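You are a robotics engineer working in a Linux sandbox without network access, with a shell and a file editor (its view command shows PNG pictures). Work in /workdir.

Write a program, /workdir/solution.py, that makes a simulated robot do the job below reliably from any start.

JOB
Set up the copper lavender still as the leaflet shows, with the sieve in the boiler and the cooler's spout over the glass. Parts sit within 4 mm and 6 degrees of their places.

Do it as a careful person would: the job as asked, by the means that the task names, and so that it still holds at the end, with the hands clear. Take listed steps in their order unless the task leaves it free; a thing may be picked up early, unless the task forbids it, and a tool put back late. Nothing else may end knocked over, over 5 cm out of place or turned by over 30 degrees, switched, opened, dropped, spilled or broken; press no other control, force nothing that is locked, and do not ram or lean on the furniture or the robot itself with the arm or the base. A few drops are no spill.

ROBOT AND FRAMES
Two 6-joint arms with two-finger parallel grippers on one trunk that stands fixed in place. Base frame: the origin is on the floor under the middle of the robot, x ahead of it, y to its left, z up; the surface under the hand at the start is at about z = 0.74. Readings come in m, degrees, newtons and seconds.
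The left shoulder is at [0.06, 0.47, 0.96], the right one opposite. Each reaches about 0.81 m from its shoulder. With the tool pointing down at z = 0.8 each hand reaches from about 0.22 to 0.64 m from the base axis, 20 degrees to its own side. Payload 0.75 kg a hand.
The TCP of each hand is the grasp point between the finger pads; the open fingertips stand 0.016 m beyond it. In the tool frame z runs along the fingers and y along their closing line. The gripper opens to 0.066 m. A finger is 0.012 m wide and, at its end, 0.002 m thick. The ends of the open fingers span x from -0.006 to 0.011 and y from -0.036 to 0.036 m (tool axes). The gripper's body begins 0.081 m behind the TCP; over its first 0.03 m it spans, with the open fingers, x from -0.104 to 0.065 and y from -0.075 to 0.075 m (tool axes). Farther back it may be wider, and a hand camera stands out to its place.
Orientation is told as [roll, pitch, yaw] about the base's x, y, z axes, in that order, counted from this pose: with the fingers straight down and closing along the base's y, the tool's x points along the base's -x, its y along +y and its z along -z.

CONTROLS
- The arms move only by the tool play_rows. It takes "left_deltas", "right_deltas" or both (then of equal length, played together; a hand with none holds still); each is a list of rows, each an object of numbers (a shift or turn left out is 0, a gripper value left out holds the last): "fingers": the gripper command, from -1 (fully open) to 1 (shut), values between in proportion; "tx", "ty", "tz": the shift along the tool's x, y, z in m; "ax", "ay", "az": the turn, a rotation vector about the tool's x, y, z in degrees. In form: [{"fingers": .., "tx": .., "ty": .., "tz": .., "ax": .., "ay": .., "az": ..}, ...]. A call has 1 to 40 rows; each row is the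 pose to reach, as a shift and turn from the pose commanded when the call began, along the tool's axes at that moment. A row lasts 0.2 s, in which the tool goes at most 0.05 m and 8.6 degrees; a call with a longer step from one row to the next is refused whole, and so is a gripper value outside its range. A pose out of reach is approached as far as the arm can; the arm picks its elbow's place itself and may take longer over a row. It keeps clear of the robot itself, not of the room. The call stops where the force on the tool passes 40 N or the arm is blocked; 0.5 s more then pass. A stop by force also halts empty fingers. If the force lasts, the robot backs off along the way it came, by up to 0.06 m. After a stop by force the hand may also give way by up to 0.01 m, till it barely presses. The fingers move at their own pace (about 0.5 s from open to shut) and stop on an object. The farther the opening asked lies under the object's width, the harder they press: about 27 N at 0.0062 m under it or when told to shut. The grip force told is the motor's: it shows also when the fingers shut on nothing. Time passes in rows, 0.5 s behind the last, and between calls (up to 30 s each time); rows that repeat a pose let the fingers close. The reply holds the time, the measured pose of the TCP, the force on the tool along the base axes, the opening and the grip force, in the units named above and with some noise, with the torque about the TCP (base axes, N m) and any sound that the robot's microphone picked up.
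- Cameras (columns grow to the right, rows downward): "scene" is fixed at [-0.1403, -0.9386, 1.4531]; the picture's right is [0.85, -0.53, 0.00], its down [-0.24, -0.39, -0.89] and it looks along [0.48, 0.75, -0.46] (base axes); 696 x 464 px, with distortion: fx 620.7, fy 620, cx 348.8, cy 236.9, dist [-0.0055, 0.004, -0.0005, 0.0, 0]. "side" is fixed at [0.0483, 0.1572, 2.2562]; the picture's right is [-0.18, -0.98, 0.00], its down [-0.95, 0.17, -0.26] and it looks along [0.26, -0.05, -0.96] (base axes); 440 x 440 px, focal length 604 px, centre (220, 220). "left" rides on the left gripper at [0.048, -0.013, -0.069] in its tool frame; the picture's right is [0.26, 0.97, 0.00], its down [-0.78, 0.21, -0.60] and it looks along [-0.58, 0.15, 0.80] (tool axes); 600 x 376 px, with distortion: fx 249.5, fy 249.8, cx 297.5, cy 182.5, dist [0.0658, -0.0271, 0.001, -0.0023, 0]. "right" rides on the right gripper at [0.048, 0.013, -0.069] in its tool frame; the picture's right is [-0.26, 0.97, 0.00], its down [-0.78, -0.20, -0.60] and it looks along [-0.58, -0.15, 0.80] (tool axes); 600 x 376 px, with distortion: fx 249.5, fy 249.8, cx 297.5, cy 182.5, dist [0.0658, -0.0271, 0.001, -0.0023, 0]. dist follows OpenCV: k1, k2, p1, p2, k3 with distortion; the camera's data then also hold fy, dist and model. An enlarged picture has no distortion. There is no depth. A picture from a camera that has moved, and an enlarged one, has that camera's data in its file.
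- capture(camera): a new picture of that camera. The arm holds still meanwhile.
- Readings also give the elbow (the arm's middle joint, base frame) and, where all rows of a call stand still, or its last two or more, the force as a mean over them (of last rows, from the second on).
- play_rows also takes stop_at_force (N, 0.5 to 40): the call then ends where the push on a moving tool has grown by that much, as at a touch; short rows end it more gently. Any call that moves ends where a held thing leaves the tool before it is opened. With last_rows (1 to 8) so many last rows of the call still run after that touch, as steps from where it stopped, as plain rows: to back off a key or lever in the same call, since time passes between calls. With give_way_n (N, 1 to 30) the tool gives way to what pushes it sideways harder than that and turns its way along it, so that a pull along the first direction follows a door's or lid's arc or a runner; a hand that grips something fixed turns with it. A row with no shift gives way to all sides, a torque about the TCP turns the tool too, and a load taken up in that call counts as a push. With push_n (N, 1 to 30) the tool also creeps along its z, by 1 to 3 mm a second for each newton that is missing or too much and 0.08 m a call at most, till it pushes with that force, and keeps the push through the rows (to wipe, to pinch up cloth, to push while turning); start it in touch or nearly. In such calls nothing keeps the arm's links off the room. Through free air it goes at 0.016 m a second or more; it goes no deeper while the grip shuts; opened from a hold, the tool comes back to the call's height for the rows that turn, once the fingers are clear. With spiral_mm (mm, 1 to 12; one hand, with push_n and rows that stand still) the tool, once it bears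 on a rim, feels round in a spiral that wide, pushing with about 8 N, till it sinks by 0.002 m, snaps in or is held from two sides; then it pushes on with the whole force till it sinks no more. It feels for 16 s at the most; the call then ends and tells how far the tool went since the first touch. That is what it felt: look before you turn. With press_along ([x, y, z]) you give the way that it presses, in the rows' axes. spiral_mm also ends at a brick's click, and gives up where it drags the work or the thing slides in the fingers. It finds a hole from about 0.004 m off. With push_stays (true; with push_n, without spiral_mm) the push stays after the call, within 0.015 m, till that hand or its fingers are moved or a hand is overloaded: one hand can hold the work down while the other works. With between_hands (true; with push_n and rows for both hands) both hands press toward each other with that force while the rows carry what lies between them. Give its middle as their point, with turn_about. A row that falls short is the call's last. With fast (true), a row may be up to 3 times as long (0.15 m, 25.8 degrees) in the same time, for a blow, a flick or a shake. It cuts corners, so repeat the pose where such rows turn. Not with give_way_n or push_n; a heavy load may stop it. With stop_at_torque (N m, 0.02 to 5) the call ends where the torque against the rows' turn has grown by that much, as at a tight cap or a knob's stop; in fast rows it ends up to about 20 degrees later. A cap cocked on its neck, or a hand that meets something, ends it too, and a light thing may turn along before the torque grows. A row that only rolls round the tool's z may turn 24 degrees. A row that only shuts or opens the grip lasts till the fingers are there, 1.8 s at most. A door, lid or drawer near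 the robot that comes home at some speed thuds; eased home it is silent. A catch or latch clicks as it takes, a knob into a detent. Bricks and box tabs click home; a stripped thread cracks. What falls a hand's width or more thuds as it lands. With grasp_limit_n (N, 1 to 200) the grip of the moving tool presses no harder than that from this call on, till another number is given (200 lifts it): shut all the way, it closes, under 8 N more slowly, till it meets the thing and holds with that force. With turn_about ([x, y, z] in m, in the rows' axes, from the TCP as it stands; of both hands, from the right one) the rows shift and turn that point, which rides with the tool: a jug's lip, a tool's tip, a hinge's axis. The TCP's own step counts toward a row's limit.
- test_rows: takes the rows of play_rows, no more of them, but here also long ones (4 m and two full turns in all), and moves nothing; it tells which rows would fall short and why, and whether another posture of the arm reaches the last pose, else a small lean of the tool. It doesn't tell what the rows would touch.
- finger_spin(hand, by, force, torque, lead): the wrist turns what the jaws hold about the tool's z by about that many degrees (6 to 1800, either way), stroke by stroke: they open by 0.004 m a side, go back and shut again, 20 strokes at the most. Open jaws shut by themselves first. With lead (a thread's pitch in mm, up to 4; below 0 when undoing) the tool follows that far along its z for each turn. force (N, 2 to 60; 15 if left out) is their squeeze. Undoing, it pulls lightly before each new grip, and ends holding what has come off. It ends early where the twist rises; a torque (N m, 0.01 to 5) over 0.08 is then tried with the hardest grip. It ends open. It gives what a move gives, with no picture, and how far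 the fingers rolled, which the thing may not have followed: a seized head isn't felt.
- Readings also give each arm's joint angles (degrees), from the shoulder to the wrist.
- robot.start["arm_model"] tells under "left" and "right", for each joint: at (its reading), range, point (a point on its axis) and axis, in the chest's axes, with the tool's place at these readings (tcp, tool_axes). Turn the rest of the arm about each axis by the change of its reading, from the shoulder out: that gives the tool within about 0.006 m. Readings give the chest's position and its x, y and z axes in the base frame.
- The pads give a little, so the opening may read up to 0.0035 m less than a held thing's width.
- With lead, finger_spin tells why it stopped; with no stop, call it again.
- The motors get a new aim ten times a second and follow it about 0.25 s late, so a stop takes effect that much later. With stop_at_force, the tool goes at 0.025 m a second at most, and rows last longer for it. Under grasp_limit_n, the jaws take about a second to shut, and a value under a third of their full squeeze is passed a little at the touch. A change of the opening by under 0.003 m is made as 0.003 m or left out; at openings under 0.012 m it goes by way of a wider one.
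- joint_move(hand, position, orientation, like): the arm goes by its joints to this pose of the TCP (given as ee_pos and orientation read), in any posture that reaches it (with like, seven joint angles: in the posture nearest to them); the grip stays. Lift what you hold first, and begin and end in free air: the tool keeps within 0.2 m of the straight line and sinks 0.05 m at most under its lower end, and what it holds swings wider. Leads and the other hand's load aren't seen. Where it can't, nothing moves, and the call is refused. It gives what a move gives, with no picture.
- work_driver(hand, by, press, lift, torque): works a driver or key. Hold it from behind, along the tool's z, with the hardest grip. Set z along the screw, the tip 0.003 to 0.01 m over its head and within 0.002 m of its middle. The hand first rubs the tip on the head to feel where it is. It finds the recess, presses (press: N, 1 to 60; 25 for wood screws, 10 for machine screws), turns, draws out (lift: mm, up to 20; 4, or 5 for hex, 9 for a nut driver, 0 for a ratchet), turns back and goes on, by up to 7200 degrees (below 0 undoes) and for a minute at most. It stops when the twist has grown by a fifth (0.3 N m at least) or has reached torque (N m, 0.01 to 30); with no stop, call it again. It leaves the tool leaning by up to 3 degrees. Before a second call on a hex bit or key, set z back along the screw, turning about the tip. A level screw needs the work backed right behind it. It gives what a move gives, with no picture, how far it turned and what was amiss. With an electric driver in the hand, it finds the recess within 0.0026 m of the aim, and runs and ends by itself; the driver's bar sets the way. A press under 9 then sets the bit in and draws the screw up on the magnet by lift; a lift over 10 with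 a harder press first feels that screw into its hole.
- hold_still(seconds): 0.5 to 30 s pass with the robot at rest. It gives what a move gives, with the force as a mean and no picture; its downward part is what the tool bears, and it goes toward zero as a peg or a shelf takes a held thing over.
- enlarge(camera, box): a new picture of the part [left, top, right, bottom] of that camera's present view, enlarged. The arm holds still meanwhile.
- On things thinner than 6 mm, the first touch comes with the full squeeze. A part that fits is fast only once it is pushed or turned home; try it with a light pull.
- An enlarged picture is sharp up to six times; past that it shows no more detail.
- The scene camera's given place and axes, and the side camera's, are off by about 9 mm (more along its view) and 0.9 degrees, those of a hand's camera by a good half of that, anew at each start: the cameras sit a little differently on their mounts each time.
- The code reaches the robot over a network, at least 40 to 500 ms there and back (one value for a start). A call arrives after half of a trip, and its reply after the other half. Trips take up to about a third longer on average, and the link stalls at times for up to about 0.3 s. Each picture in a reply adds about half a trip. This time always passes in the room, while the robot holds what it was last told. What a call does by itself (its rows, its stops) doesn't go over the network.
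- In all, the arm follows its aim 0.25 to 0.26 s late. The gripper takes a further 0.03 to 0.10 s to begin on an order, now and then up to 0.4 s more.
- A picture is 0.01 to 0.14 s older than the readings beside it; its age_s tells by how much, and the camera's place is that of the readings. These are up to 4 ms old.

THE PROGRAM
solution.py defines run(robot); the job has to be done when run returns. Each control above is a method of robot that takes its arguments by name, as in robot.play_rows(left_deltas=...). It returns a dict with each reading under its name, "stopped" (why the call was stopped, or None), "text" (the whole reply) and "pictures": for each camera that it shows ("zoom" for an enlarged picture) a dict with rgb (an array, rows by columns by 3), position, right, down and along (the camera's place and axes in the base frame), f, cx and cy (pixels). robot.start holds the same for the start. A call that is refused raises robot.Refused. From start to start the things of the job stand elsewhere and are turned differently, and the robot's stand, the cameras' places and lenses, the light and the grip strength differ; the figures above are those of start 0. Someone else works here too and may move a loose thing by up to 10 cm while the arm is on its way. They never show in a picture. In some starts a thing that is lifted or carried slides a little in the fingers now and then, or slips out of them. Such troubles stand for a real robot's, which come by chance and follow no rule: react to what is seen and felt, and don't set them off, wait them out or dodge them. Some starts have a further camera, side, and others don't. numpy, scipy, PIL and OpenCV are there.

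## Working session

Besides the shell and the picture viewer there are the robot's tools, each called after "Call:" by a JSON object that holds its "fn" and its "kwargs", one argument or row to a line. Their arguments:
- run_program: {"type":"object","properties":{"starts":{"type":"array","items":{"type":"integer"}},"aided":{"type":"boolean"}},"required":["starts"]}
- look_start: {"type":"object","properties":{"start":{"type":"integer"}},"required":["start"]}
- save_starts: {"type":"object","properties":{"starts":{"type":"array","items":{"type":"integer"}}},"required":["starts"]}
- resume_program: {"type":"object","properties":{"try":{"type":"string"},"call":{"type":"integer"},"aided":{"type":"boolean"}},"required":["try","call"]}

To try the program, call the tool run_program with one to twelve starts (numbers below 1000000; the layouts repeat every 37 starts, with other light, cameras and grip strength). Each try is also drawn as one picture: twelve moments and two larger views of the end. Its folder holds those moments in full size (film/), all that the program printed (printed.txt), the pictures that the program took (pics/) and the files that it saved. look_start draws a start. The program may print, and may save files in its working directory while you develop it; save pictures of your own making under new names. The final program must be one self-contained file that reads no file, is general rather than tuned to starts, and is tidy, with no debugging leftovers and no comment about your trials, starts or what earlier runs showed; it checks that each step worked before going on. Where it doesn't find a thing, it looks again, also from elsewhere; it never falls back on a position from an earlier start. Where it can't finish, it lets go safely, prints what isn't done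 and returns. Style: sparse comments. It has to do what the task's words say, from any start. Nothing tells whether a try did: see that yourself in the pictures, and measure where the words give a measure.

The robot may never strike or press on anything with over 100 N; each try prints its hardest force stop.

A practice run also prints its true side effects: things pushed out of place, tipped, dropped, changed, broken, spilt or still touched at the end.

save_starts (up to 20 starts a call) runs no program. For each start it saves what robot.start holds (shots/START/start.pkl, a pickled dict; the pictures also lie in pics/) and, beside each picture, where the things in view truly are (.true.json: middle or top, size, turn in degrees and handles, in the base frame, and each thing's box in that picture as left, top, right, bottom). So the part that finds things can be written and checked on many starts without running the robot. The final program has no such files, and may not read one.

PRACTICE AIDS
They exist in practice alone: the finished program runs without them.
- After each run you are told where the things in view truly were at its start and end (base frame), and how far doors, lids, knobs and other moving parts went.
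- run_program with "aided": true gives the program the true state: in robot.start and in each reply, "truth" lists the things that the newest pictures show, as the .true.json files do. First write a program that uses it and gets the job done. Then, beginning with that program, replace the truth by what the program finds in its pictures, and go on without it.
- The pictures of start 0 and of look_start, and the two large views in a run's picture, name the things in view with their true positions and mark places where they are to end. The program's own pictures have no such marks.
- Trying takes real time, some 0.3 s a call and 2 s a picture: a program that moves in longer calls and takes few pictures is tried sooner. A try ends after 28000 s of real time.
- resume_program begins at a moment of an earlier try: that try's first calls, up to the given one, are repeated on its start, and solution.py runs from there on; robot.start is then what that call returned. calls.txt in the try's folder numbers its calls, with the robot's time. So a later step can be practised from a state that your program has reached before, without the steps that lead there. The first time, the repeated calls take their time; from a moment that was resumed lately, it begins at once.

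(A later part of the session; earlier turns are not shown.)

```bash
cd /workdir; cat src/d_arm.py
```

```text
# ---------------------------------------------------------------- arms
# Joint vectors leave out the reading's idle third joint and count the left arm's rolls like the right's.

UPPER_ARM = np.array([0.0595, 0, 0.3])
FOREARM, WRIST_TO_TCP = 0.3, 0.1997
JOINT_LOW = np.array([-150, -95, 25, -160, 9, -170]) * DEG
JOINT_HIGH = np.array([150, 68.5, 165, 160, 121, 170]) * DEG
JOINT_WEIGHT = np.array([1, 1.5, 3, 1, 1, 1])
JOINT_EASE = np.array([20, 18, 25, 50, 15, 30]) * DEG
FINGERS_DOWN = np.diag([-1.0, 1.0, -1.0])
FRICTION = np.array([0.12, 0.85, 0.52, 0.22, 0.36, 0.25]) * DEG
SOFTNESS = np.array([0, 0.13, 0.11, 0.8, 0.45, 1.0]) * DEG


UNITS = np.r_[[MM] * 3, [DEG] * 3]  #dbg
class Trouble(Exception):
    """A step did not go as planned."""


class Change(Trouble):
    """A part has moved, through no fault of the plan."""


def links(q):
    """Elbow, wrist, tool pose and joint axes at the joints q, seen from the shoulder."""
    R, turns, axes = np.eye(3), [], []
    for k, axis in enumerate((2, 1, 1, 2, 1, 2)):
        R = R @ about(axis, q[..., k])
        turns.append(R)
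        axes.append(R[..., axis])
    elbow = turns[1] @ UPPER_ARM
    wrist = elbow + turns[2][..., 2] * FOREARM
    return elbow, wrist, pose(wrist + R[..., 2] * WRIST_TO_TCP, R), np.stack(axes, -2)


def joints_for(T):
    """Joints for tool poses seen from the shoulder, with the elbow up and the wrist bent."""
    w = T[..., :3, 3] - WRIST_TO_TCP * T[..., :3, 2]
    upper, lean = norm(UPPER_ARM), math.atan2(UPPER_ARM[0], UPPER_ARM[2])
    c = ((w * w).sum(-1) - upper ** 2 - FOREARM ** 2) / (2 * upper * FOREARM)
    bend = np.arccos(np.clip(c, -1, 1))
    q1 = np.arctan2(w[..., 1], w[..., 0])
    q2 = (np.arctan2(norm(w[..., :2]), w[..., 2]) - lean
          - np.arctan2(FOREARM * np.sin(bend), upper + FOREARM * np.cos(bend)))
    M = np.swapaxes(about(2, q1) @ about(1, q2 + lean + bend), -1, -2) @ T[..., :3, :3]
    return np.stack([q1, q2, lean + bend, np.arctan2(M[..., 1, 2], M[..., 0, 2]),
                     np.arccos(np.clip(M[..., 2, 2], -1, 1)), np.arctan2(M[..., 2, 1], -M[..., 2, 0])], -1)


def weight_on(q):
    """Roughly the torque that the arm's own weight puts on each joint."""
    elbow, wrist, T, axes = links(q)
    hand = 0.9 * (0.075 * T[..., :3, 2] - 0.012 * T[..., :3, 0])
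    forearm = hand + 1.35 * (wrist - elbow)
    whole = forearm + 2.36 * elbow
    return (np.cross(np.stack([whole, whole, forearm, hand, hand, hand], -2), -9.8 * EZ) * axes).sum(-1)


def strain(Q):
    """0 for an easy posture, rising towards the joints' limits and infinite beyond them."""
    room = np.minimum(Q - JOINT_LOW, JOINT_HIGH - Q)
    return np.where((room > 0).all(-1), np.maximum(0, 1 - room / JOINT_EASE) ** 2 @ JOINT_WEIGHT, np.inf)


def eased(n):
    s = np.arange(1, n + 1) / n
    return s if n < 3 else (1 - np.cos(math.pi * s)) / 2


def hand_turn(heading, tilt, spin=0.0):
    """Tool axes with the fingers leaning from straight down towards `heading`."""
    return about(2, heading) @ about(1, -np.asarray(tilt)) @ about(2, spin) @ FINGERS_DOWN


def between(A, B, shares):
    """Poses on the straight way from A to B."""
    d = difference(B, A) * np.asarray(shares)[:, None]
    return pose(A[:3, 3] + d[:, :3], turn(d[:, 3:]) @ A[:3, :3])


def offset(x):
    return pose(x[..., :3], turn(x[..., 3:6]))


class Arm:
    """One arm. Its readings are some degrees off, so a model of their errors is learnt from its camera:
    joint offsets, give under weight, the shoulder's place, the tool's, and a part that drifts as it moves."""

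    DRIFT = np.r_[[0.7 * MM] * 3, [0.2 * DEG] * 3]
    ERRORS = np.r_[np.array([3.5, 1.5, 1.5, 3.5, 3.5, 3.5]) * DEG, np.array([0, 0.15, 0.25, 0.7, 0.7, 0.7]) * DEG,
                   np.array([40, 40, 7]) * MM, np.array([0.5, 0.5, 0.5]) * DEG,
                   np.array([2.5, 2.5, 2.5]) * MM, np.array([0.5, 0.5, 0.5]) * DEG, DRIFT]

    def __init__(self, robot, name):
        self.robot, self.name, self.side = robot, name, 1 if name == "left" else -1
        start = robot.start
        self.shoulder = np.array(start["chest position"]) + start["arm_model"][name]["point"][1]
        self.x, self.P = np.zeros(len(self.ERRORS)), np.diag(self.ERRORS ** 2)
        self.push = {1: np.zeros(6), -1: np.zeros(6)}
        self.command = self.reading(start)
        self.q, self.held, self.held_width = joints_for(self.command), None, 0
        self.told_mount = inverse(shifted(self.command, self.shoulder)) @ camera_pose(start["pictures"][name])
        self.mount, self.mount_support = Frame(self.told_mount.copy()), 0.0
        self.aim_opening, self.adrift, self.setbacks = FULL_OPENING, False, []
        self.take(start)

    def reading(self, reply):
        R = Rotation.from_euler("xyz", reply[self.name + "_orientation"], degrees=True).as_matrix()
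        return pose(reply[self.name + "_ee_pos"] - self.shoulder, R @ FINGERS_DOWN)

    def take(self, reply):
        self.opening = reply[self.name + "_gripper_width"]
        self.squeeze = reply[self.name + "_grasp_force"]  #dbg
        self.moved_to(joints_for(self.reading(reply)))

    def moved_to(self, q):
        kept = math.exp(-0.02 - norm(q - self.q) / (25 * DEG))
        decay = np.r_[np.ones(24), [kept] * 6]
        self.x, self.P = self.x * decay, self.P * np.outer(decay, decay)
        self.P[24:, 24:] += np.diag(self.DRIFT ** 2 * (1 - kept ** 2))
        self.q = q
        self.renew()

    def renew(self):
        T = self.place(self.q)
        near = self.place(self.q, self.x + 1e-6 * np.eye(len(self.x)))
        self.slopes = np.c_[near[:, :3, 3] - T[:3, 3], turn_of(near[:, :3, :3] @ T[:3, :3].T)].T / 1e-6
        self.tool = Frame(T, cov=self.slopes @ self.P @ self.slopes.T)
        if self.held:
            self.held.parent = self.tool

    def learn(self, seen):
        """Takes in the tool's pose and spread as fitted to a picture."""
        before = self.x
        self.renew()
        for _ in range(3):
            gain = self.P @ self.slopes.T @ np.linalg.inv(self.tool.cov)
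            self.x = before + gain @ (difference(seen.T, self.tool.T) + self.slopes @ (self.x - before))
            rest = np.eye(len(before)) - gain @ self.slopes
            self.renew()
        self.P = rest @ self.P @ rest.T + gain @ (seen.cov + spread(0.3, 0.08)) @ gain.T
        self.renew()

    def place(self, q, x=None):
        """Where the tool truly is at the read joints q."""
        x = self.x if x is None else x
        T = links(q + x[..., :6] + x[..., 6:12] * weight_on(q))[2]
        return shifted(offset(x[..., 12:18]) @ T @ offset(x[..., 18:24] + x[..., 24:]), self.shoulder)

    def joints(self, T):
        """The joints to read with the tool truly at T."""
        x = self.x
        q = joints_for(inverse(offset(x[12:18])) @ shifted(T, -self.shoulder) @ inverse(offset(x[18:24] + x[24:])))
        stretched = q[..., 2] < 11.3 * DEG
        q = q - x[:6]
        q = q - x[6:12] * weight_on(q - x[6:12] * weight_on(q))
        q[..., 2] = np.where(stretched, 0, q[..., 2])
        return q

    def fingers(self, tool=None):
        return [Body("finger", FINGERS[s], pose(EY * s * self.opening / 2), tool or self.tool) for s in (-1, 1)]

    def limbs(self):
        elbow, wrist = links(self.q)[:2]
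        bones = Shape(Pipe(np.array([0 * elbow, elbow, wrist]) / MM, 55, step=20))
        return self.fingers() + [Body("palm", PALM, np.eye(4), self.tool), Body("arm", bones, pose(self.shoulder))]

    def still_holds(self):
        return self.opening > max(self.held_width - 0.006, 0.35 * self.held_width)

    def holding_pose(self):
        """The command that keeps the arm where it is."""
        return links(self.q - SOFTNESS * weight_on(self.q) + (self.push[1] + self.push[-1]) / 2)[2]

    def play(self, commands, openings=None):
        """Plays commanded poses, splitting steps that are too long for a row."""
        rows, last = [], self.command
        for k, T in enumerate(commands):
            d = difference(T, last)
            n = int(max(norm(d[:3]) / 0.048, norm(d[3:]) / (8.2 * DEG))) + 1
            self.aim_opening = self.aim_opening if openings is None else openings[k]
            rows += [(M, self.aim_opening) for M in between(last, T, np.arange(1, n + 1) / n)]
            last = T
        for k in range(0, len(rows), 40):
            deltas = []
            for T, opening in rows[k:k + 40]:
                D = inverse(self.command) @ T
                values = np.r_[D[:3, 3], turn_of(D) / DEG, np.clip(1 - 2 * opening / FULL_OPENING, -1, 1)]
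                deltas.append(dict(zip(("tx", "ty", "tz", "ax", "ay", "az", "fingers"), values.tolist())))
            reply = self.robot.play_rows(**{self.name + "_deltas": deltas})
            self.command = T
            self.take(reply)
            if reply["stopped"] or "out of reach" in reply["text"]:
                self.command, self.adrift = self.holding_pose(), True
                kind = Change if self.held and not self.still_holds() else Trouble
                raise kind(f"the {self.name} arm stopped: {reply['stopped'] or 'out of reach'}")

    def follow(self, Q, free=True):
        """Moves through the joint rows Q. Each joint's command leads it by its friction and then relaxes;
        in free air the lead is corrected by how far off the joint ends."""
        Q = np.r_[self.q[None], Q]
        steps = np.diff(Q, axis=0)
        ways = np.sign(steps) * (np.abs(steps).sum(0) > 0.02 * DEG)
        ways = np.r_[ways[:1], ways, ways[-1:], ways[-1:], np.zeros((1, 6))]
        Q = np.r_[Q, Q[-1:], Q[-1:], Q[-1:]]
        lead = ways * FRICTION + (1 + ways) / 2 * self.push[1] + (1 - ways) / 2 * self.push[-1]
        self.play(links(Q - SOFTNESS * weight_on(Q) + lead)[2])
        if free:
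            miss = np.clip(Q[-1] - self.q, -0.5 * DEG, 0.5 * DEG)
            for way in (1, -1):
                self.push[way] = np.clip(self.push[way] + 0.6 * miss * (ways[-2] == way), -1.5 * DEG, 1.5 * DEG)

    def go(self, T, speed=0.1, free=True):
        """Moves the tool straight to T."""
        d = difference(T, self.tool.T)
        n = int(max(norm(d[:3]), norm(d[3:]) * 0.2) / speed / 0.2) + 1
        Q = self.joints(between(self.tool.T, T, eased(n)))
        if (Q[:, 2] < 16 * DEG).any() or np.abs(np.diff(np.r_[self.q[None], Q], axis=0)).max() > 1:
            raise Trouble(f"the {self.name} arm can't go straight there")
        self.follow(Q, free)

    def creep(self, T, pivot=np.zeros(3), within=0.0008):
        """Goes to T, and corrects by the joint readings till the tool's point `pivot` is nearly there."""
        for _ in range(4):
            miss = difference(T, self.tool.T, pivot)
            if norm(miss[:2]) < within and abs(miss[2]) < 2 * within and norm(miss[3:]) < 0.8 * DEG:
                return
            self.go(T, 0.06)
            within *= 1.15

    def reached(self, T, pivot):
        if norm(difference(T, self.tool.T, pivot)[:3]) > 0.007:
            raise Trouble(f"the {self.name} arm falls short")

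    @contextlib.contextmanager
    def trying(self, T):
        """Notes the posture at T as one to avoid, if the step within goes wrong."""
        try:
            yield
        except Trouble as trouble:
            if not isinstance(trouble, Change):
                self.setbacks.append(self.joints(T))
            raise

    def set_opening(self, opening, step=0.008):
        n = int(abs(opening - self.opening) / step) + 1
        self.play([self.command] * (n + 1), np.r_[np.linspace(self.opening, opening, n + 1)[1:], opening])

    def jump(self, T):
        """Goes to T by the robot's own joint move, which also tells what is commanded."""
        q = np.insert(joints_for(shifted(T, -self.shoulder)), 2, 0) / DEG
        q = q * (np.array([-1, 1, 1, 1, -1, 1, -1]) if self.side > 0 else 1)
        angles = Rotation.from_matrix(T[:3, :3] @ FINGERS_DOWN).as_euler("xyz", degrees=True)
        self.take(self.robot.joint_move(hand=self.name, position=T[:3, 3].tolist(), orientation=angles.tolist(),
                                        like=q.tolist()))
        self.command, self.adrift = shifted(T, -self.shoulder), False

    def picture(self, box=None):
        if box is None:
            pic = self.robot.capture(camera=self.name)["pictures"][self.name]
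        else:
            pic = self.robot.enlarge(camera=self.name, box=box)["pictures"]["zoom"]
        view = View(pic, Frame(self.mount.T, self.tool))
        view.screens, view.wide = self.fingers(), box is None
        return view

    def close_up(self, wide, point, radius):
        """An enlarged picture of the surroundings of a point, if the wide picture shows it."""
        uv = wide.project(point)
        if not wide.inside(uv, -20):
            return []
        half = np.clip(radius * wide.f[0] / norm(point - wide.eye()), 32, 130) * wide.size / wide.size[1]
        uv = np.clip(uv, half, wide.size - half)
        return [self.picture([int(v) for v in np.r_[uv - half, uv + half]])]

    def calibrate(self):
        """Finds how the camera sits on the hand, from the fingers in its pictures."""
        shots, trials = [], [(self.mount_support, self.mount.T)]
        for opening in (0.033, 0.05, FULL_OPENING):
            self.set_opening(opening, 0.017)
            view = self.picture()
            view.frame, view.screens = self.mount, []
            shots.append((view, self.fingers(Frame(np.eye(4)))))
        for shift in np.c_[tuple(grid(*[[-0.01, 0, 0.01]] * 3))]:
            self.mount.T, self.mount.cov = self.told_mount @ pose(shift), spread(5, 0.5)
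            for view, fingers in shots:
                self.mount.cov = self.mount.cov + spread(0.5, 0.1)
                fit([view], fingers, [self.mount])
            edges = [Edges(view, finger, fingers, 4) for view, fingers in shots for finger in fingers]
            trials.append((agreement(edges)[0], self.mount.T))
        self.mount_support, self.mount.T = max(trials, key=lambda trial: trial[0])
        print(self.name, "mount", (difference(self.mount.T, self.told_mount) / UNITS).round(2), self.mount_support)  #dbg
```

```bash
cd /workdir; cat src/e_cell.py src/f_locate.py
```

```text
# ---------------------------------------------------------------- the work cell

PARK = np.array([0.33, 0.5, 1.12])
WORK_AREA = np.array([0.57, -0.05, 0.78])
EASIER = np.array([0, 0, 4, 0, 0, 0]) * DEG
UNSEEN = Body("unseen", Shape(box((200, 900), (-900, 900), (0, 125), drawn=False)), pose(EZ * TABLE_Z))
TRUNK = Body("trunk", Shape(box((-200, 185), (-650, 650), (0, 150), drawn=False),
                            *[box((-20, 145), (y - 85, y + 85), (150, 260), drawn=False) for y in (-470, 470)]),
             pose(EZ * TABLE_Z))
LOST, SURE, CALIBRATED = 0.17, 0.33, 0.54


def gap(P, radii, things, far=0.03):
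    """How far each set of balls stays from the table and the things."""
    out = np.minimum((P[..., 2] - radii).min(-1) - TABLE_Z, far)
    flat, r = P.reshape(-1, 3), np.broadcast_to(radii, P.shape[:2]).ravel()
    for body in things:
        box_ = carry(body.world(), np.c_[tuple(grid(*zip(body.shape.low, body.shape.high)))])
        near = np.nonzero(flat[:, 2] - r < box_[:, 2].max() + far)[0]
        for k in (1, 0):
            near = near[(flat[near, k] + r[near] > box_[:, k].min() - far)
                        & (flat[near, k] - r[near] < box_[:, k].max() + far)]
        if len(near):
            d = body.shape.distance(carry(inverse(body.world()), flat[near]), far + r[near].max()) - r[near]
            np.minimum.at(out, near // P.shape[1], d)
    return out


def arm_gap(arm, Q, opening, things, load=None):
    """How far the forearm, the hand and its load (points in tool axes) stay from things at the joints Q."""
    if len(Q) > 300:
        return np.concatenate([arm_gap(arm, q, opening, things, load) for q in np.array_split(Q, 2)])
    balls = hand_balls(opening)
    if load is not None:
        balls = np.r_[balls, np.c_[load, np.zeros(len(load))]]
    elbow, wrist = links(Q)[:2]
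    forearm = arm.shoulder + elbow[:, None] + (wrist - elbow)[:, None] * np.linspace(0, 0.85, 5)[:, None]
    return gap(np.concatenate([carry(arm.place(Q), balls[:, :3]), forearm], 1), np.r_[balls[:, 3], [0.04] * 5], things)


SEEN, KEEP = [], False  #dbg
class Cell:
    """The arms and what is known of the things before them."""

    def __init__(self, robot):
        self.arms = [Arm(robot, "right"), Arm(robot, "left")]
        self.rng = np.random.default_rng(0)
        self.board = self.stand = self.sought = None
        self.parts, self.looked = {}, []
        self.busy, self.witness = self.arms[0], None

    def other(self, arm):
        return self.arms[arm is self.arms[0]]

    def in_the_way(self, arm):
        """The limbs of the other arm, while both are out."""
        return self.other(arm).limbs() if self.witness else []

    def things(self, but=()):
        known = [self.board, self.stand, *self.parts.values()]
        return [b for b in known if b is not None and b not in but]

    def obstacles(self, but=()):
        """The things, the robot's trunk, the leaflet's easels, and the room that parts not yet found may take up."""
        easels = [Body("easels", EASELS, self.board.T)] if self.board else []
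        unknown = [self.sought or UNSEEN] if len(self.parts) < len(KIT) else []
        return self.things(but) + [TRUNK] + easels + unknown

    # -- moving through free air

    def route(self, arm, goal, margin):
        """Joint rows to the tool pose `goal`, rising on the way no more than needed; None if there is no way."""
        things = self.obstacles([arm.held]) + self.in_the_way(arm)
        load = None if arm.held is None else carry(arm.held.T, arm.held.shape.skin(0.01))
        ends, vias = [(arm.tool.T, arm.q), (goal, arm.joints(goal))], []
        if not np.isfinite(strain(ends[1][1] + EASIER)) or arm_gap(arm, ends[1][1][None], arm.opening, things, load) < 0:
            return None
        for T, q in ends:
            inward = unit((arm.shoulder - T[:3, 3]) * [1, 1, 0])
            rise, back = grid([0.025, 0.05, 0.08, 0.12, 0.17, 0.23], [0, 0.5, 1.2])
            steps = np.outer(rise, EZ) + np.outer(rise * back, inward)
            steps = np.r_[steps, -np.outer([0.03, 0.06, 0.1], T[:3, 2])]
            Q = arm.joints(shifted(T, steps))
            easy = np.isfinite(strain(Q + EASIER)) & (np.abs(Q - q).max(1) < 1.2)
            start = arm_gap(arm, q[None], arm.opening, things, load)[0]
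            way = q + (Q - q)[:, None] * np.linspace(0.2, 1, 5)[:, None]
            clear = arm_gap(arm, way.reshape(-1, 6), arm.opening, things, load).reshape(-1, 5)
            ok = easy & (clear.min(1) > min(margin, start) - 0.002) & (clear[:, -1] > margin)
            vias.append([(0, q)] * int(start > 0.6 * margin) + list(zip(norm(steps)[ok], Q[ok])))
        pairs = sorted(((la + lb, a, b) for la, a in vias[0] for lb, b in vias[1]), key=lambda p: p[0])
        for _, a, b in pairs[:40] + pairs[40::6]:
            n = int(np.abs(b - a).max() / (3 * DEG)) + 2
            clear = arm_gap(arm, a + np.outer(np.linspace(0, 1, n), b - a), arm.opening, things, load)
            if clear.min() > min(margin, clear[0], clear[-1]) - 0.002:
                return self.timed(arm, [arm.q, a, b, ends[1][1]])
        return None

    @staticmethod
    def timed(arm, corners):
        rows = []
        for a, b in zip(corners, corners[1:]):
            way = norm(np.diff(links(a + np.outer(np.linspace(0, 1, 6), b - a))[2][:, :3, 3], axis=0)).sum()
            seconds = max(way / (0.14 if arm.held else 0.2), np.abs(b - a).max() / (28 * DEG))
            if seconds > 0:
                rows.append(a + np.outer(eased(int(seconds / 0.2) + 2), b - a))
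        return np.concatenate(rows)

    def drive(self, arm, goal):
        for margin in (0.025, 0.012):
            Q = self.route(arm, goal, margin)
            if Q is not None:
                return arm.follow(Q)
        raise Trouble(f"the {arm.name} arm finds no free way")

    def travel(self, arm, goal):
        self.engage(arm)
        self.drive(arm, goal)

    @staticmethod
    def parking(arm):
        return pose(PARK * [1, arm.side, 1], hand_turn(0, 10 * DEG))

    def engage(self, arm):
        """Only one arm is out at a time, except that the other may watch what it holds."""
        if self.witness and not arm.held:
            self.drive(self.witness, self.parking(self.witness))
            self.witness = None
        if self.busy is not arm:
            self.drive(self.busy, self.parking(self.busy))
        self.busy = arm

    # -- looking

    def vantages(self, arm, marks, distance, used=(), slant=28):
        """Tool poses that show the marks above the fingers, and their costs; new directions are cheaper."""
        target = marks.mean(0)
        to = target - arm.shoulder
        veer, tilt, spin = grid(np.arange(-90, 91, 22.5) * DEG, (slant + np.arange(-53, 28, 10)) * DEG,
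                                np.array([-90, -45, 0, 45, 90]) * DEG)
        R = hand_turn(math.atan2(to[1], to[0]) + veer, tilt, spin - veer)
        sight = R @ arm.mount.T[:3, :3] @ unit([0, -0.42, 1])
        T = pose(target - distance * sight - R @ arm.mount.T[:3, 3], R)
        Q = arm.joints(T)
        cost = 2 * strain(Q) + 0.25 * norm(Q - arm.q) + 3 * (angle(sight, -EZ) - slant * DEG) ** 2 + 5 * norm(to)
        live, limbs = np.isfinite(cost), self.in_the_way(arm)
        cost[live] += np.where(arm_gap(arm, Q[live], arm.opening, self.obstacles() + limbs) > 0.025, 0, np.inf)
        for earlier in used:
            cost += 3 * np.exp(-(angle(sight, earlier) / (25 * DEG)) ** 2)
        for mark in marks:
            cost += np.any([b.shape.blocks(carry(inverse(b.world()), target - distance * sight),
                                           carry(inverse(b.world()), mark))
                            for b in self.things([self.busy.held]) + limbs], 0)
        order = np.argsort(cost)[:min(30, np.isfinite(cost).sum())]
        return T[order], cost[order]

    def face(self, target, distance, used=(), arms=None):
        """Brings a hand's camera to look at the target. Returns that arm."""
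        self.engage(self.busy)
        marks = target + np.array([(0, 0, 10), (20, 0, 0), (-10, 17, 0), (-10, -17, 0)]) * MM
        options = [(c + 0.6 * (arm is not self.busy), arm, T) for arm in arms or self.arms
                   for T, c in zip(*self.vantages(arm, marks, distance, used))]
        for _, arm, T in sorted(options, key=lambda o: o[0]):
            Q = self.route(arm, T, 0.025)
            if Q is not None:
                self.engage(arm)
                arm.follow(Q)
                return arm
        raise Trouble("no camera can be brought to look there")

    def call_witness(self, marks):
        """Brings the idle arm to watch the marks from the side, if it can get there."""
        if self.witness:
            return
        arm = self.witness = self.other(self.busy)
        for T in self.vantages(arm, marks, 0.34, [self.busy.tool.T[:3, 2]], slant=55)[0]:
            Q = self.route(arm, T, 0.025)
            if Q is not None:
                return arm.follow(Q)
        self.witness = None

    def observe(self, arm, subjects=(), close_up=None):
        """Takes pictures, one enlarged about the point and radius of close_up, and fits the arm and all parts
        in sight to them. The subjects are sought more widely. Returns the pictures and the fitted edges."""
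        lookers, views = [arm, self.witness] if self.witness else [arm], []
        loose, things = [b for b in subjects if b is not arm.held], self.things()
        for looker in lookers:
            wide = looker.picture()
            for view in [wide] + (looker.close_up(wide, *close_up) if close_up else []):
                view.screens += self.in_the_way(looker)
                views.append(view)
        wides = [view for view in views if view.wide]
        in_sight = [b for b in self.parts.values() if any(view.faces(b) for view in wides)]
        free = [looker.tool for looker in lookers] + in_sight
        priors = [f.T for f in free]
        for looker, view in zip(lookers, wides):
            fit([view], self.things([arm.held]), [looker.tool] + loose, things, rounds=2, keep=False)
        if arm.held:
            fit(views, [arm.held], [arm.held], things, rounds=2, keep=False)
        guesses = [f.T for f in free]
        for f, T in zip(free, priors):
            f.T = T
        edges = fit(views, things, free, wide=False, rounds=2, guess=guesses)
        tool = arm.tool  #dbg
        print("witness", (difference(free[1].T, priors[1]) / UNITS).round(1), *["| %s %.2f/%d" % (b.name[:8], *agreement([e for e in edges if e.view.frame.parent is free[1]], b)) for b in things]) if self.witness else None  #dbg
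        print(arm.name, "observe", (difference(tool.T, priors[0]) / UNITS).round(1), "sd", (np.sqrt(np.diag(tool.cov)) / UNITS).round(1), *["| %s %.2f/%d" % (b.name[:8], *agreement(edges, b)) + (" %s" % (difference(b.T, priors[free.index(b)], b.pivot) / UNITS).round(1) if b in subjects else "") for b in things if agreement(edges, b)[1] > 10])  #dbg
        SEEN.append((views, edges) if KEEP else None)  #dbg
        for looker in lookers:
            looker.learn(looker.tool)
        for part in in_sight:
            part.cov = part.cov + part.play
            support, count = agreement(edges, part)
            if count > 30:
                part.misses = part.misses + 1 if support < LOST else 0
        return views, edges

    def find_stand(self, arm):
        """Finds the stand in the arm's picture. The first finding fixes where the board is taken to be."""
        used = []
        for attempt in range(5):
            target = WORK_AREA if self.stand is None else self.stand.centre()
            self.face(target, 0.45, used, [arm])
            if arm.mount_support < CALIBRATED:
                arm.calibrate()
            view = arm.picture()
            used.append(unit(target - view.eye()))
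            if arm.mount_support < CALIBRATED and attempt < 2:
                continue
            x, y, yaw = grid(np.arange(-0.15, 0.15, 0.01), np.arange(-0.3, 0.3, 0.01), np.arange(-16, 17, 8) * DEG)
            guesses = pose(np.c_[x + target[0], y + target[1], 0 * x + TABLE_Z + 0.012], about(2, yaw))
            T, score = hunt([EdgeMap(view, 0.45)], STAND, guesses, [0.01, 0.006, 0.003], self.rng,
                            weights=np.array([1, 1, 1.5, 0.6, 0.6, 1]), most=120)
            print(arm.name, "stand", T[0, :3, 3].round(3), score[:3].round(2))  #dbg
            first = self.stand is None
            if first:
                level = pose(np.r_[T[0, :2, 3], TABLE_Z + 0.012], about(2, math.atan2(T[0, 1, 0], T[0, 0, 0])))
                self.stand = Body("stand", STAND, level)
                self.board = Body("board", BOARD, level @ inverse(STAND_ON_BOARD))
            views = [view] + arm.close_up(view, carry(T[0], STAND.centre), 0.12)
            tool = arm.tool
            tool.T, tool.cov = self.stand.T @ inverse(T[0]) @ tool.T, spread(12, 2.5)
            support = agreement(fit(views, self.things(), [tool]), self.stand)[0]
            print("support", support)  #dbg
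            if support > 0.3:
                return arm.learn(tool)
            arm.renew()
            if first:
                self.stand = self.board = None
        raise Trouble("the stand was not found")

    def start(self):
        for arm in self.arms:
            arm.jump(self.parking(arm))
        for arm in self.arms:
            self.find_stand(arm)
# ---------------------------------------------------------------- locating the loose parts

AREA = [(0.05, -0.12), (0.05, -0.36), (-0.16, -0.36), (-0.16, -0.12),
        (0.05, 0.12), (0.05, 0.36), (-0.16, 0.36), (-0.16, 0.12)]


def ground(cell, P):
    """The height of the table, the board or the stand's plate under the points."""
    z = TABLE_Z
    for body, half, rise in ((cell.board, (0.16, 0.34), 0.012), (cell.stand, (0.075, 0.13), 0.016)):
        z = z + rise * (np.abs(carry(inverse(body.T), P)[..., :2]) < half).all(-1)
    return z


def over_stand(cell, P):
    return ground(cell, P) > TABLE_Z + 0.02


def attitudes(kind, upright):
    """The ways that a loose part may be turned."""
    turns = about(2, np.arange(1 if len(kind.shape.solids) < 3 else 12) * 30 * DEG)
    return turns if upright else np.concatenate([swing(EZ, axis) @ turns for axis in sphere(70)])


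def resting(cell, shape, spots, turns):
    """Poses of the shape over each spot, turned in each way, down on the ground."""
    rise = -((shape.corners - shape.centre) @ turns[:, 2].T).min(0)
    centre = np.c_[spots[:, :2], ground(cell, spots)][:, None] + np.outer(rise, EZ)
    return pose(centre - turns @ shape.centre, turns).reshape(-1, 4, 4)


def hovering(cell, part):
    P = carry(part.world(), part.shape.corners)
    return (P[:, 2] - ground(cell, P)).min()


def busy_spots(maps, spots, most):
    """The spots that show the most edges in all pictures."""
    total = seen = 0
    for m in maps:
        y, x = m.pixels(m.view.project(spots))
        blur = 0.012 * m.scale
        density = (cv2.GaussianBlur(m.image(m.bold), (0, 0), blur)
                   / (cv2.GaussianBlur(m.open.astype(np.float32), (0, 0), blur) + 0.1))
        total, seen = total + np.log1p(density[y, x] * m.scale / 10) * m.open[y, x], seen + m.open[y, x]
    return spots[np.argsort(-total / (seen + 0.3))[:most]]


def evidence(edges, body=None):
    """The edge support of a body, lessened where little of it was in sight."""
    support, count = agreement(edges, body)
    return support * count / (count + 25)


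def find_spin(views, part, things):
    """Turns the cooler or the coil about its axis till its pipe fits best. Returns how well that is."""
    T, scores, spins = part.T, [], np.arange(0, 360, 8 if not part.kind.round else 30) * DEG
    for spin in spins:
        part.T = T @ pose(R=about(2, spin))
        edges = [Edges(v, part, [b for b in things if b is not part] + [part], 5) for v in views if v.faces(part)]
        support = np.concatenate([e.support(1.6)[e.solid == 1] for e in edges] + [np.zeros(12)])
        scores.append(support.mean())
    part.T = T @ pose(R=about(2, spins[np.argmax(scores)]))
    return max(scores)


def flipped(part):
    return nudged(part.T, np.r_[0, 0, 0, math.pi * part.T[:3, 0]], part.pivot)


def find_mouth(views, glass, things):
    """Turns the glass end for end if its floor and inner rim fit better so. Returns by how much they do."""
    poses = glass.T, flipped(glass)
    scores = [sum(agreement([Edges(v, Body("inside", GLASS_INSIDE, T), things, 4)])[0] for v in views if v.faces(glass))
              for T in poses]
    glass.T = poses[np.argmax(scores)]
    return np.ptp(scores)


def steady(cell, part):
    """Sets a part that stands nearly upright on the table or the board exactly on its ground."""
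    axis, level = part.T[:3, 2], ground(cell, part.T[:3, 3])
    stands = angle(axis, EZ) < 6 * DEG and abs(part.T[2, 3] - level) < 0.005
    if stands and part.kind is not NECK and not over_stand(cell, part.T[:3, 3]):
        part.T = nudged(part.T, np.r_[0, 0, 0, turn_of(swing(axis, EZ))], part.pivot)
        part.T[2, 3] = level
        part.doubt(2, 0.3, 0.4)
    else:
        part.doubt(2, 3)


def tried(cell, name, T, views):
    """The evidence for a part as fitted from the pose T, and that part."""
    part, things = Part(name, T), cell.things()
    edges = fit(views, [part], [part], things, keep=False)
    if evidence(edges) > 0.2 and (part.kind is GLASS or len(part.shape.solids) == 2):
        part.plain = (find_mouth if part.kind is GLASS else find_spin)(views, part, things) > 0.22
        edges = fit(views, [part], [part], things, wide=False, keep=False)
    return evidence(edges), part


def overlap(cell, a, b):
    """Whether two parts would take up the same room. On the stand they do nest."""
    apart = norm(a.centre() - b.centre())
    if apart > a.shape.radius + b.shape.radius or over_stand(cell, b.centre()):
        return False
    inside = b.shape.distance(carry(inverse(b.world()) @ a.world(), a.shape.skin(0.006))) < -MM
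    return inside.mean() > 0.02 or apart < 0.02


def locate(cell, names, views, spots, hints=()):
    """Looks for the named parts near the spots, and enters those that the pictures leave no doubt about.
    Hints are poses near which the first of them may be too, on the ground or not."""
    found = [tried(cell, names[0], T, views) for T in hints]
    for upright in (True, False):
        wanted = [n for n in names if n not in cell.parts]
        if not wanted:
            return
        maps = [EdgeMap(v, (v.eye()[2] - TABLE_Z - 0.03) / 0.85, cell.things(), cell.parts.values()) for v in views]
        likely = busy_spots(maps, spots, 200 * len(wanted) + 300)
        for name in wanted:
            kind = KIT[name]
            T = resting(cell, kind.shape, likely, attitudes(kind, upright))
            T, score = hunt(maps, kind.shape, T, [0.006, 0.004, 0.002], cell.rng, len(kind.shape.solids) < 3, most=100)
            fits = [tried(cell, name, T[k], views) for k in np.nonzero(score[:4] >= min(score[0], 0.7 * score[0]))[0]]
            fits.append(tried(cell, name, flipped(max(fits, key=lambda f: f[0])[1]), views))
            found += [(worth - 20 * max(abs(hovering(cell, part)) - 0.004, 0), part) for worth, part in fits]
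        if len(hints) and not upright:
            shape = KIT[names[0]].shape
            T = jittered(np.array(hints), 3000, np.r_[[0.01] * 3, [25 * DEG] * 3], shape.centre, cell.rng)
            T = hunt(maps, shape, T, [0.006, 0.004, 0.002], cell.rng, len(shape.solids) < 3)[0]
            found += [tried(cell, names[0], M, views) for M in T[:3]]
        CANDIDATES.append(list(found))  #dbg
        for worth, part in sorted(found, key=lambda f: -f[0]):
            if (worth > SURE + 0.11 * upright and part.name not in cell.parts
                    and not any(overlap(cell, part, b) for b in cell.parts.values())):
                steady(cell, part)
                cell.parts[part.name] = part
                part.worth = worth  #dbg
                print("found", part.name, "%.2f" % worth, part.centre().round(3), "tilt %.0f" % (angle(part.T[:3, 2], EZ) / DEG), part.T[:3, 2].round(1), "" if part.plain else "unsure")  #dbg
CANDIDATES = []  #dbg


def spots_near(cell, centre, reach):
    x, y = grid(np.arange(-0.36, 0.165, 0.007), np.arange(-0.58, 0.58, 0.007))
    spots = carry(cell.board.T, np.c_[x, y, 0 * x + 0.028])
    return spots[norm((spots - centre)[:, :2]) < reach]


def scan(cell, target, distance, radius, subjects=()):
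    """Looks at the target from a side that it was not lately seen from."""
    used = [sight for point, sight in cell.looked if norm(point - target) < 0.08][-3:]
    arm = cell.face(target, distance, used)
    views, edges = cell.observe(arm, subjects, (target, radius))
    cell.looked.append((target, unit(target - views[0].eye())))
    return views, edges


def survey(cell):
    """Looks over the whole work area till every part is found."""
    views = []
    for distance, nearer, wider in ((0.42, 0, 1), (0.42, 0, 1), (0.38, 0.1, 1.25), (0.34, 0, 1)):
        for x, y in AREA:
            views += scan(cell, carry(cell.board.T, [x - nearer, y * wider, 0.03]), distance, 0.15)[0][1:]
        if "swan neck" not in cell.parts:
            worth, neck = tried(cell, "swan neck", cell.board.T @ NECK_ON_POSTS, views)
            if worth > SURE:
                neck.doubt(2, 1.5)
                cell.parts[neck.name] = neck
        views = views[-16:]
        locate(cell, list(KIT), views, spots_near(cell, WORK_AREA, 1.0))
        if len(cell.parts) == len(KIT):
            return
    raise Trouble("not found: " + ", ".join(n for n in KIT if n not in cell.parts))


def seek(cell, last, target, distance, radius, reach, hints=()):
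    """Looks for a part within `reach` of the target, from two sides or more. Returns it if it is there."""
    views, part, cell.sought = [], None, last
    try:
        for looks in (2, 1, 1):
            views += [scan(cell, target, distance, radius)[0][-1] for _ in range(looks)]
            locate(cell, [last.name], views, spots_near(cell, target, reach), hints)
            part = cell.parts.pop(last.name, None)
            if part is None or part.plain:
                break
    finally:
        cell.sought = None
    return part


def inspect(cell, name):
    """Makes sure of a part's pose by close looks, and seeks it farther and farther off if it has gone."""
    for _ in range(3):
        if name not in cell.parts:
            survey(cell)
        last = cell.parts.pop(name)
        part = seek(cell, last, last.centre(), 0.27, last.shape.radius + 0.028, 0.025, [last.T])
        if part:
            cell.parts[name] = part
            return part
        part = seek(cell, last, np.r_[last.centre()[:2], TABLE_Z + 0.03], 0.4, 0.17, 0.16)
        if part:
            cell.parts[name] = part
    raise Trouble(f"the {name} can't be made out")
```

```bash
cd /workdir; cat src/g_plan.py
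```

```text
# ---------------------------------------------------------------- choosing grips

SET_DOWN_COST, ROLL_COST, DEAD_END_COST = 6.0, 0.25, 40.0
DROPS = [0.0, 0.003, 0.006, 0.009, 0.012, 0.015, 0.019]
AROUND = np.arange(0, 360, 10) * DEG


def wide_for(width):
    return np.minimum(FULL_OPENING, width + 0.028)


class Grips:
    """Ways to hold a part, as tool poses in its frame. The grips of one row differ only by a turn about
    the axis of a round part, so it can be picked by one of them and put down by another."""

    def __init__(self, rows):
        self.G, self.width, self.cost = map(np.array, zip(*rows))


def hand_room(shape, G, opening, back):
    balls = hand_balls(opening)
    batches = (carry(g, balls[:, :3] - EZ * back) for g in np.array_split(G, len(G) // 300 + 1))
    return np.concatenate([(shape.distance(P.reshape(-1, 3)).reshape(P.shape[:2]) - balls[:, 3]).min(1)
                           for P in batches])


@functools.lru_cache(maxsize=None)
def all_grips(kind):
    tilts, rows = np.arange(-170, 190, 5 if kind.round else 10) * DEG, []
    tilt, heading = grid(tilts, AROUND)
    for radius, middle, axis, reach, cost in kind.grips:
        width, base = 2 * radius * MM, pose(np.array(middle) * MM, swing(EZ, axis))
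        G = base @ pose(R=hand_turn(heading, tilt)) @ pose(-np.array([PAD_X, 0, reach]) * MM)
        G = G.reshape(len(tilts), -1, 4, 4) if kind.round else G[:, None]
        G = G[hand_room(kind.shape, G[:, 0], width + 0.002, 0) > 0]
        room = np.min([hand_room(kind.shape, G[:, 0], wide_for(width), back) for back in (0, 0.012, 0.03, 0.05)], 0)
        rows += [(g, width, cost + 2 * max(0, 1 - r / 0.005)) for g, r in zip(G, room) if r > 0.002]
    return Grips(rows)


def present_grip(arm):
    spins = pose(R=about(2, AROUND if arm.held.kind.round else [0]))
    return Grips([(spins @ inverse(arm.held.T), arm.opening + 0.001, 0.0)])


def tightness(clear):
    return np.where(clear > 0.0012, 5 * np.maximum(0, 1 - clear / 0.012) ** 2, np.inf)


def blindness(cell, arm, T):
    """From 0 to 1, how little of the still the camera shows above the fingers at the tool poses T."""
    still = [cell.stand] + [part for part in cell.parts.values() if part.seated]
    marks = np.concatenate([carry(b.world(), thinned(b.shape.skin(0.01), 0.025)) for b in still])
    Q = carry(inverse(T @ arm.mount.T), marks)
    x, y = np.moveaxis(Q[..., :2] / np.maximum(Q[..., 2:], 1e-3), -1, 0)
    shown = (np.abs(x) < 1.1) & (y > -0.68) & (y < -0.25)
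    return np.exp(-(shown * (0.2 / norm(Q)) ** 2).sum(1) / 12)


class Stop:
    """A place among the things where a part lies or may be put. At its seat, it may be let go `drop` above it."""

    def __init__(self, cell, part, T, things, is_seat=False, drop=0.0):
        self.cell, self.kind, self.T, self.things = cell, part.kind, T, things
        self.is_seat, self.drop = is_seat, drop
        self.extra = 500 * drop if is_seat else SET_DOWN_COST
        self.deep = carry(T, part.shape.corners)[:, 2].min() > TABLE_Z + 0.02 or part.kind is NECK
        self.lift = part.kind.clear + 0.015 if self.deep else 0.02
        self.onward, self.known = 0.0, {}

    def costs(self, arm, grips):
        """For each grip, what it costs the arm to pick or put down the part here, and the wrist's roll."""
        if (arm, grips) not in self.known:
            self.known[arm, grips] = [a.reshape(grips.G.shape[:2]) for a in self.work_out(arm, grips)]
        return self.known[arm, grips]

    def work_out(self, arm, grips):
        T = shifted(self.T, EZ * self.drop)
        tool, width = (T @ grips.G).reshape(-1, 4, 4), np.repeat(grips.width, grips.G.shape[1])
        cost = np.where(tool[:, 2, 2] < 0.15, 0.0, np.inf)
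        ways = [(0, 0, 1.0), (0.025, 0, 0.5), (0.055, 0, 0.3), (0, self.lift / 2, 0.5), (0, self.lift, 0.5)]
        joints = np.zeros((len(ways), len(tool), 6))
        for Q, (back, up, weight) in zip(joints, ways):
            live = np.isfinite(cost)
            if live.any():
                Q[live] = arm.joints(shifted(tool[live] @ pose(-EZ * back), EZ * up))
                cost[live] += weight * strain(Q[live]) + 3 * norm(Q[live] - joints[0, live]) ** 2
        for Q, (back, up, weight) in zip(joints, ways):
            opening = width if up else np.minimum(wide_for(width), width + 0.005 + (back / 3 if self.is_seat else 1))
            for w in np.unique(opening):
                live = np.isfinite(cost) & (opening == w)
                if live.any():
                    cost[live] += weight * tightness(arm_gap(arm, Q[live], w, self.things))
        live = np.isfinite(cost)
        if live.any():
            lever = norm((carry(T, self.kind.balance) - carry(tool[live], GRIP_POINT))[:, :2])
            cost[live] += (lever / 0.035) ** 2
            for q in arm.setbacks:
                cost[live] += 1.5 * np.exp(-(norm(joints[0, live] - q) / (25 * DEG)) ** 2)
            if self.deep:
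                cost[live] += 3 * blindness(self.cell, arm, shifted(tool[live], EZ * self.lift / 2))
        return cost, joints[0, :, 5]

    def least(self):
        grips = all_grips(self.kind)
        return min((self.costs(arm, grips)[0].min(1) + grips.cost).min() for arm in self.cell.arms)


class Hop:
    """The cheapest way to take a part to the stop `end`, from the stop `start` or else from where it is held.
    `total` counts the way onward too."""

    def __init__(self, arms, grips, start, end):
        self.total, self.start, self.end = np.inf, start, end
        for arm in arms:
            a, roll_a = start.costs(arm, grips) if start else (np.zeros((1, 1)), arm.q[None, 5:])
            b, roll_b = end.costs(arm, grips)
            for row in np.nonzero(np.isfinite(a.min(1) + b.min(1)))[0]:
                total = (np.add.outer(a[row], b[row]) + ROLL_COST * np.subtract.outer(roll_a[row], roll_b[row]) ** 2
                         + grips.cost[row] + end.extra + end.onward)
                i, j = np.unravel_index(total.argmin(), total.shape)
                if total[i, j] < self.total:
                    self.total, self.arm, self.width = total[i, j], arm, grips.width[row]
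                    self.grip, self.tool_at_end = grips.G[row, i], end.T @ grips.G[row, j]


def free_spots(cell, part):
    """Level places, clear of other things, that the arms reach easily."""
    x, y = grid(np.arange(-0.22, 0.13, 0.02), np.arange(-0.5, 0.5, 0.02))
    spots = carry(cell.board.T, np.c_[x, y, 0 * x])
    r = np.abs(part.shape.corners - part.shape.centre).max() + 0.008
    heights = np.array([ground(cell, spots + [dx, dy, 0]) for dx in (-r, r) for dy in (-r, r)])
    spots[:, 2] = heights[0]
    spots = spots[(np.ptp(heights, axis=0) == 0) & ~over_stand(cell, spots)]
    posts = [carry(cell.board.T, s.at) for s in BOARD.solids[1:]]
    marks = np.concatenate([carry(b.world(), b.shape.skin(0.01)) for b in cell.things([part, cell.board])] + [posts])
    room = cKDTree(marks[:, :2]).query(spots[:, :2])[0] - r
    reach = np.array([norm((spots - arm.shoulder)[:, :2]) for arm in cell.arms])
    chosen = []
    for wish in (np.abs(reach[0] - 0.45), np.abs(reach[1] - 0.45), reach.max(0) - 0.5):
        cost = 8 * wish + 2 * norm(spots - part.centre()) + 25 * np.maximum(0.07 - room, 0) + 100 * (room < 0.02)
        for _ in range(2):
            chosen.append(spots[cost.argmin()])
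            cost[norm(spots - chosen[-1]) < 0.08] += 10
    return thinned(np.array(chosen), 0.03)


def set_downs(cell, part, attitude):
    """Poses in which the part can be put down on the way, turned by `attitude` and any yaw."""
    upright = attitude[2, 2] == 1
    if part.kind is NECK and abs(attitude[2, 1]) < 0.8:
        return [cell.board.T @ NECK_ON_POSTS] * int(upright)
    turns = about(2, np.arange(0, 360, 360 if upright and part.kind.round else 60) * DEG) @ attitude
    return resting(cell, part.shape, free_spots(cell, part), turns)


def seat_of(cell, name, parts=None):
    """Where the part belongs, going by where its support is."""
    kind, parts = KIT[name], parts or cell.parts
    if kind is not NECK:
        support = cell.stand if kind.on == "stand" else parts[kind.on]
        return pose(carry(support.world(), kind.seat[:3, 3]), cell.stand.T[:3, :3] @ kind.seat[:3, :3])
    a = carry(parts["cooling coil"].world(), np.array([0, 0, 82.3]) * MM)
    b = carry(parts["onion head"].world(), np.array([0, 0, 48.2]) * MM)
    R = about(2, math.atan2(b[1] - a[1], b[0] - a[0]))
    return pose((a + b) / 2 - R @ np.array([67.5, 0, 19]) * MM, R)


def at_its_turn(cell, part):
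    """The part's seat, and the obstacles, as they will be once the parts before it are in place."""
    before = {}
    for name in list(KIT)[:list(KIT).index(part.name)]:
        before[name] = Part(name, seat_of(cell, name, before))
    rest = [b for b in cell.obstacles([part]) if b.name not in before]
    return seat_of(cell, part.name, before), rest + list(before.values())


def hemmed_in(cell, part):
    """Whether the growing still will make a loose part much harder to pick."""
    if norm((part.centre() - cell.stand.centre())[:2]) > 0.22:
        return False
    later = Stop(cell, part, part.T, at_its_turn(cell, part)[1]).least()
    return later > 5 and later > Stop(cell, part, part.T, cell.obstacles([part])).least() + 3


def plan_twist(cell, part):
    """A hop that turns the part in its seat without lifting it."""
    things = cell.obstacles([part])
    stops = [Stop(cell, part, T, things, True) for T in (part.T, pose(part.T[:3, 3], seat_of(cell, part.name)[:3, :3]))]
    for stop in stops:
        stop.lift = 0
    return Hop(cell.arms, all_grips(part.kind), *stops)


def plan(cell, part, aside=False, distrust=0.0):
    """The first hop of the cheapest way to bring the part to its seat, set down on the way if need be.
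    With `aside` it is to be set down in any case, where it can be fetched from at its turn.
    `distrust` is added to the cost of going straight to the seat."""
    now, every = cell.obstacles([part]), all_grips(part.kind)
    seat, things = at_its_turn(cell, part) if aside else (seat_of(cell, part.name), now)
    held = cell.busy.held is part
    here = None if held else Stop(cell, part, part.T, now)
    arms, grips = ([cell.busy], present_grip(cell.busy)) if held else (cell.arms, every)
    stops = [Stop(cell, part, seat, things, True, drop) for drop in DROPS[:None if part.kind is BURNER else 1]]
    hops = [] if aside else [Hop(arms, grips, here, stop) for stop in stops]
    for hop in hops:
        hop.total += distrust
    least = min([stop.least() + stop.extra for stop in stops] + [DEAD_END_COST])
    if least == DEAD_END_COST and not held:
        raise Trouble(f"the place of the {part.name} is out of reach")
    upside_down = part.world()[2, 2] < -0.3
    for attitude, worth_it in ((np.eye(3), least + SET_DOWN_COST),
                               (about(0, math.pi / 2), least + 2 * SET_DOWN_COST if upside_down else DEAD_END_COST),
                               (part.world()[:3, :3], 1e3)):
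        if min([hop.total for hop in hops] + [np.inf]) > worth_it:
            further = [Stop(cell, part, T, now + [b for b in things if aside and b not in now])
                       for T in set_downs(cell, part, attitude)]
            for stop in further:
                stop.onward = min([Hop(cell.arms, every, stop, s).total for s in stops] + [DEAD_END_COST])
                if held or stop.onward < DEAD_END_COST or attitude[2, 2] == 1:
                    hops.append(Hop(arms, grips, here, stop))
            stops += further
    best = min(hops, key=lambda hop: hop.total, default=None)
    if best is None or not np.isfinite(best.total):
        raise Trouble(f"no grip brings the {part.name} to its place")
    tilt = lambda T: "%.0f%s" % (angle(T[:3, 2], -EZ) / DEG, "u" if T[2, 0] < 0 else "o")  #dbg
    print("plan", part.name, "held" * held, best.arm.name, "seat" if best.end.is_seat else "set down %s tilt %.0f" % (best.end.T[:3, 3].round(2), angle(best.end.T[:3, 2], EZ) / DEG), "cost %.1f" % best.total, "width %.0f" % (best.width / MM), "tilts", tilt(part.world() @ best.grip), tilt(best.tool_at_end), "drop", best.end.drop, (best.arm.joints(part.world() @ best.grip) / DEG).round()[[2, 5]], (best.arm.joints(best.tool_at_end) / DEG).round()[[2, 5]])  #dbg
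    return best
```

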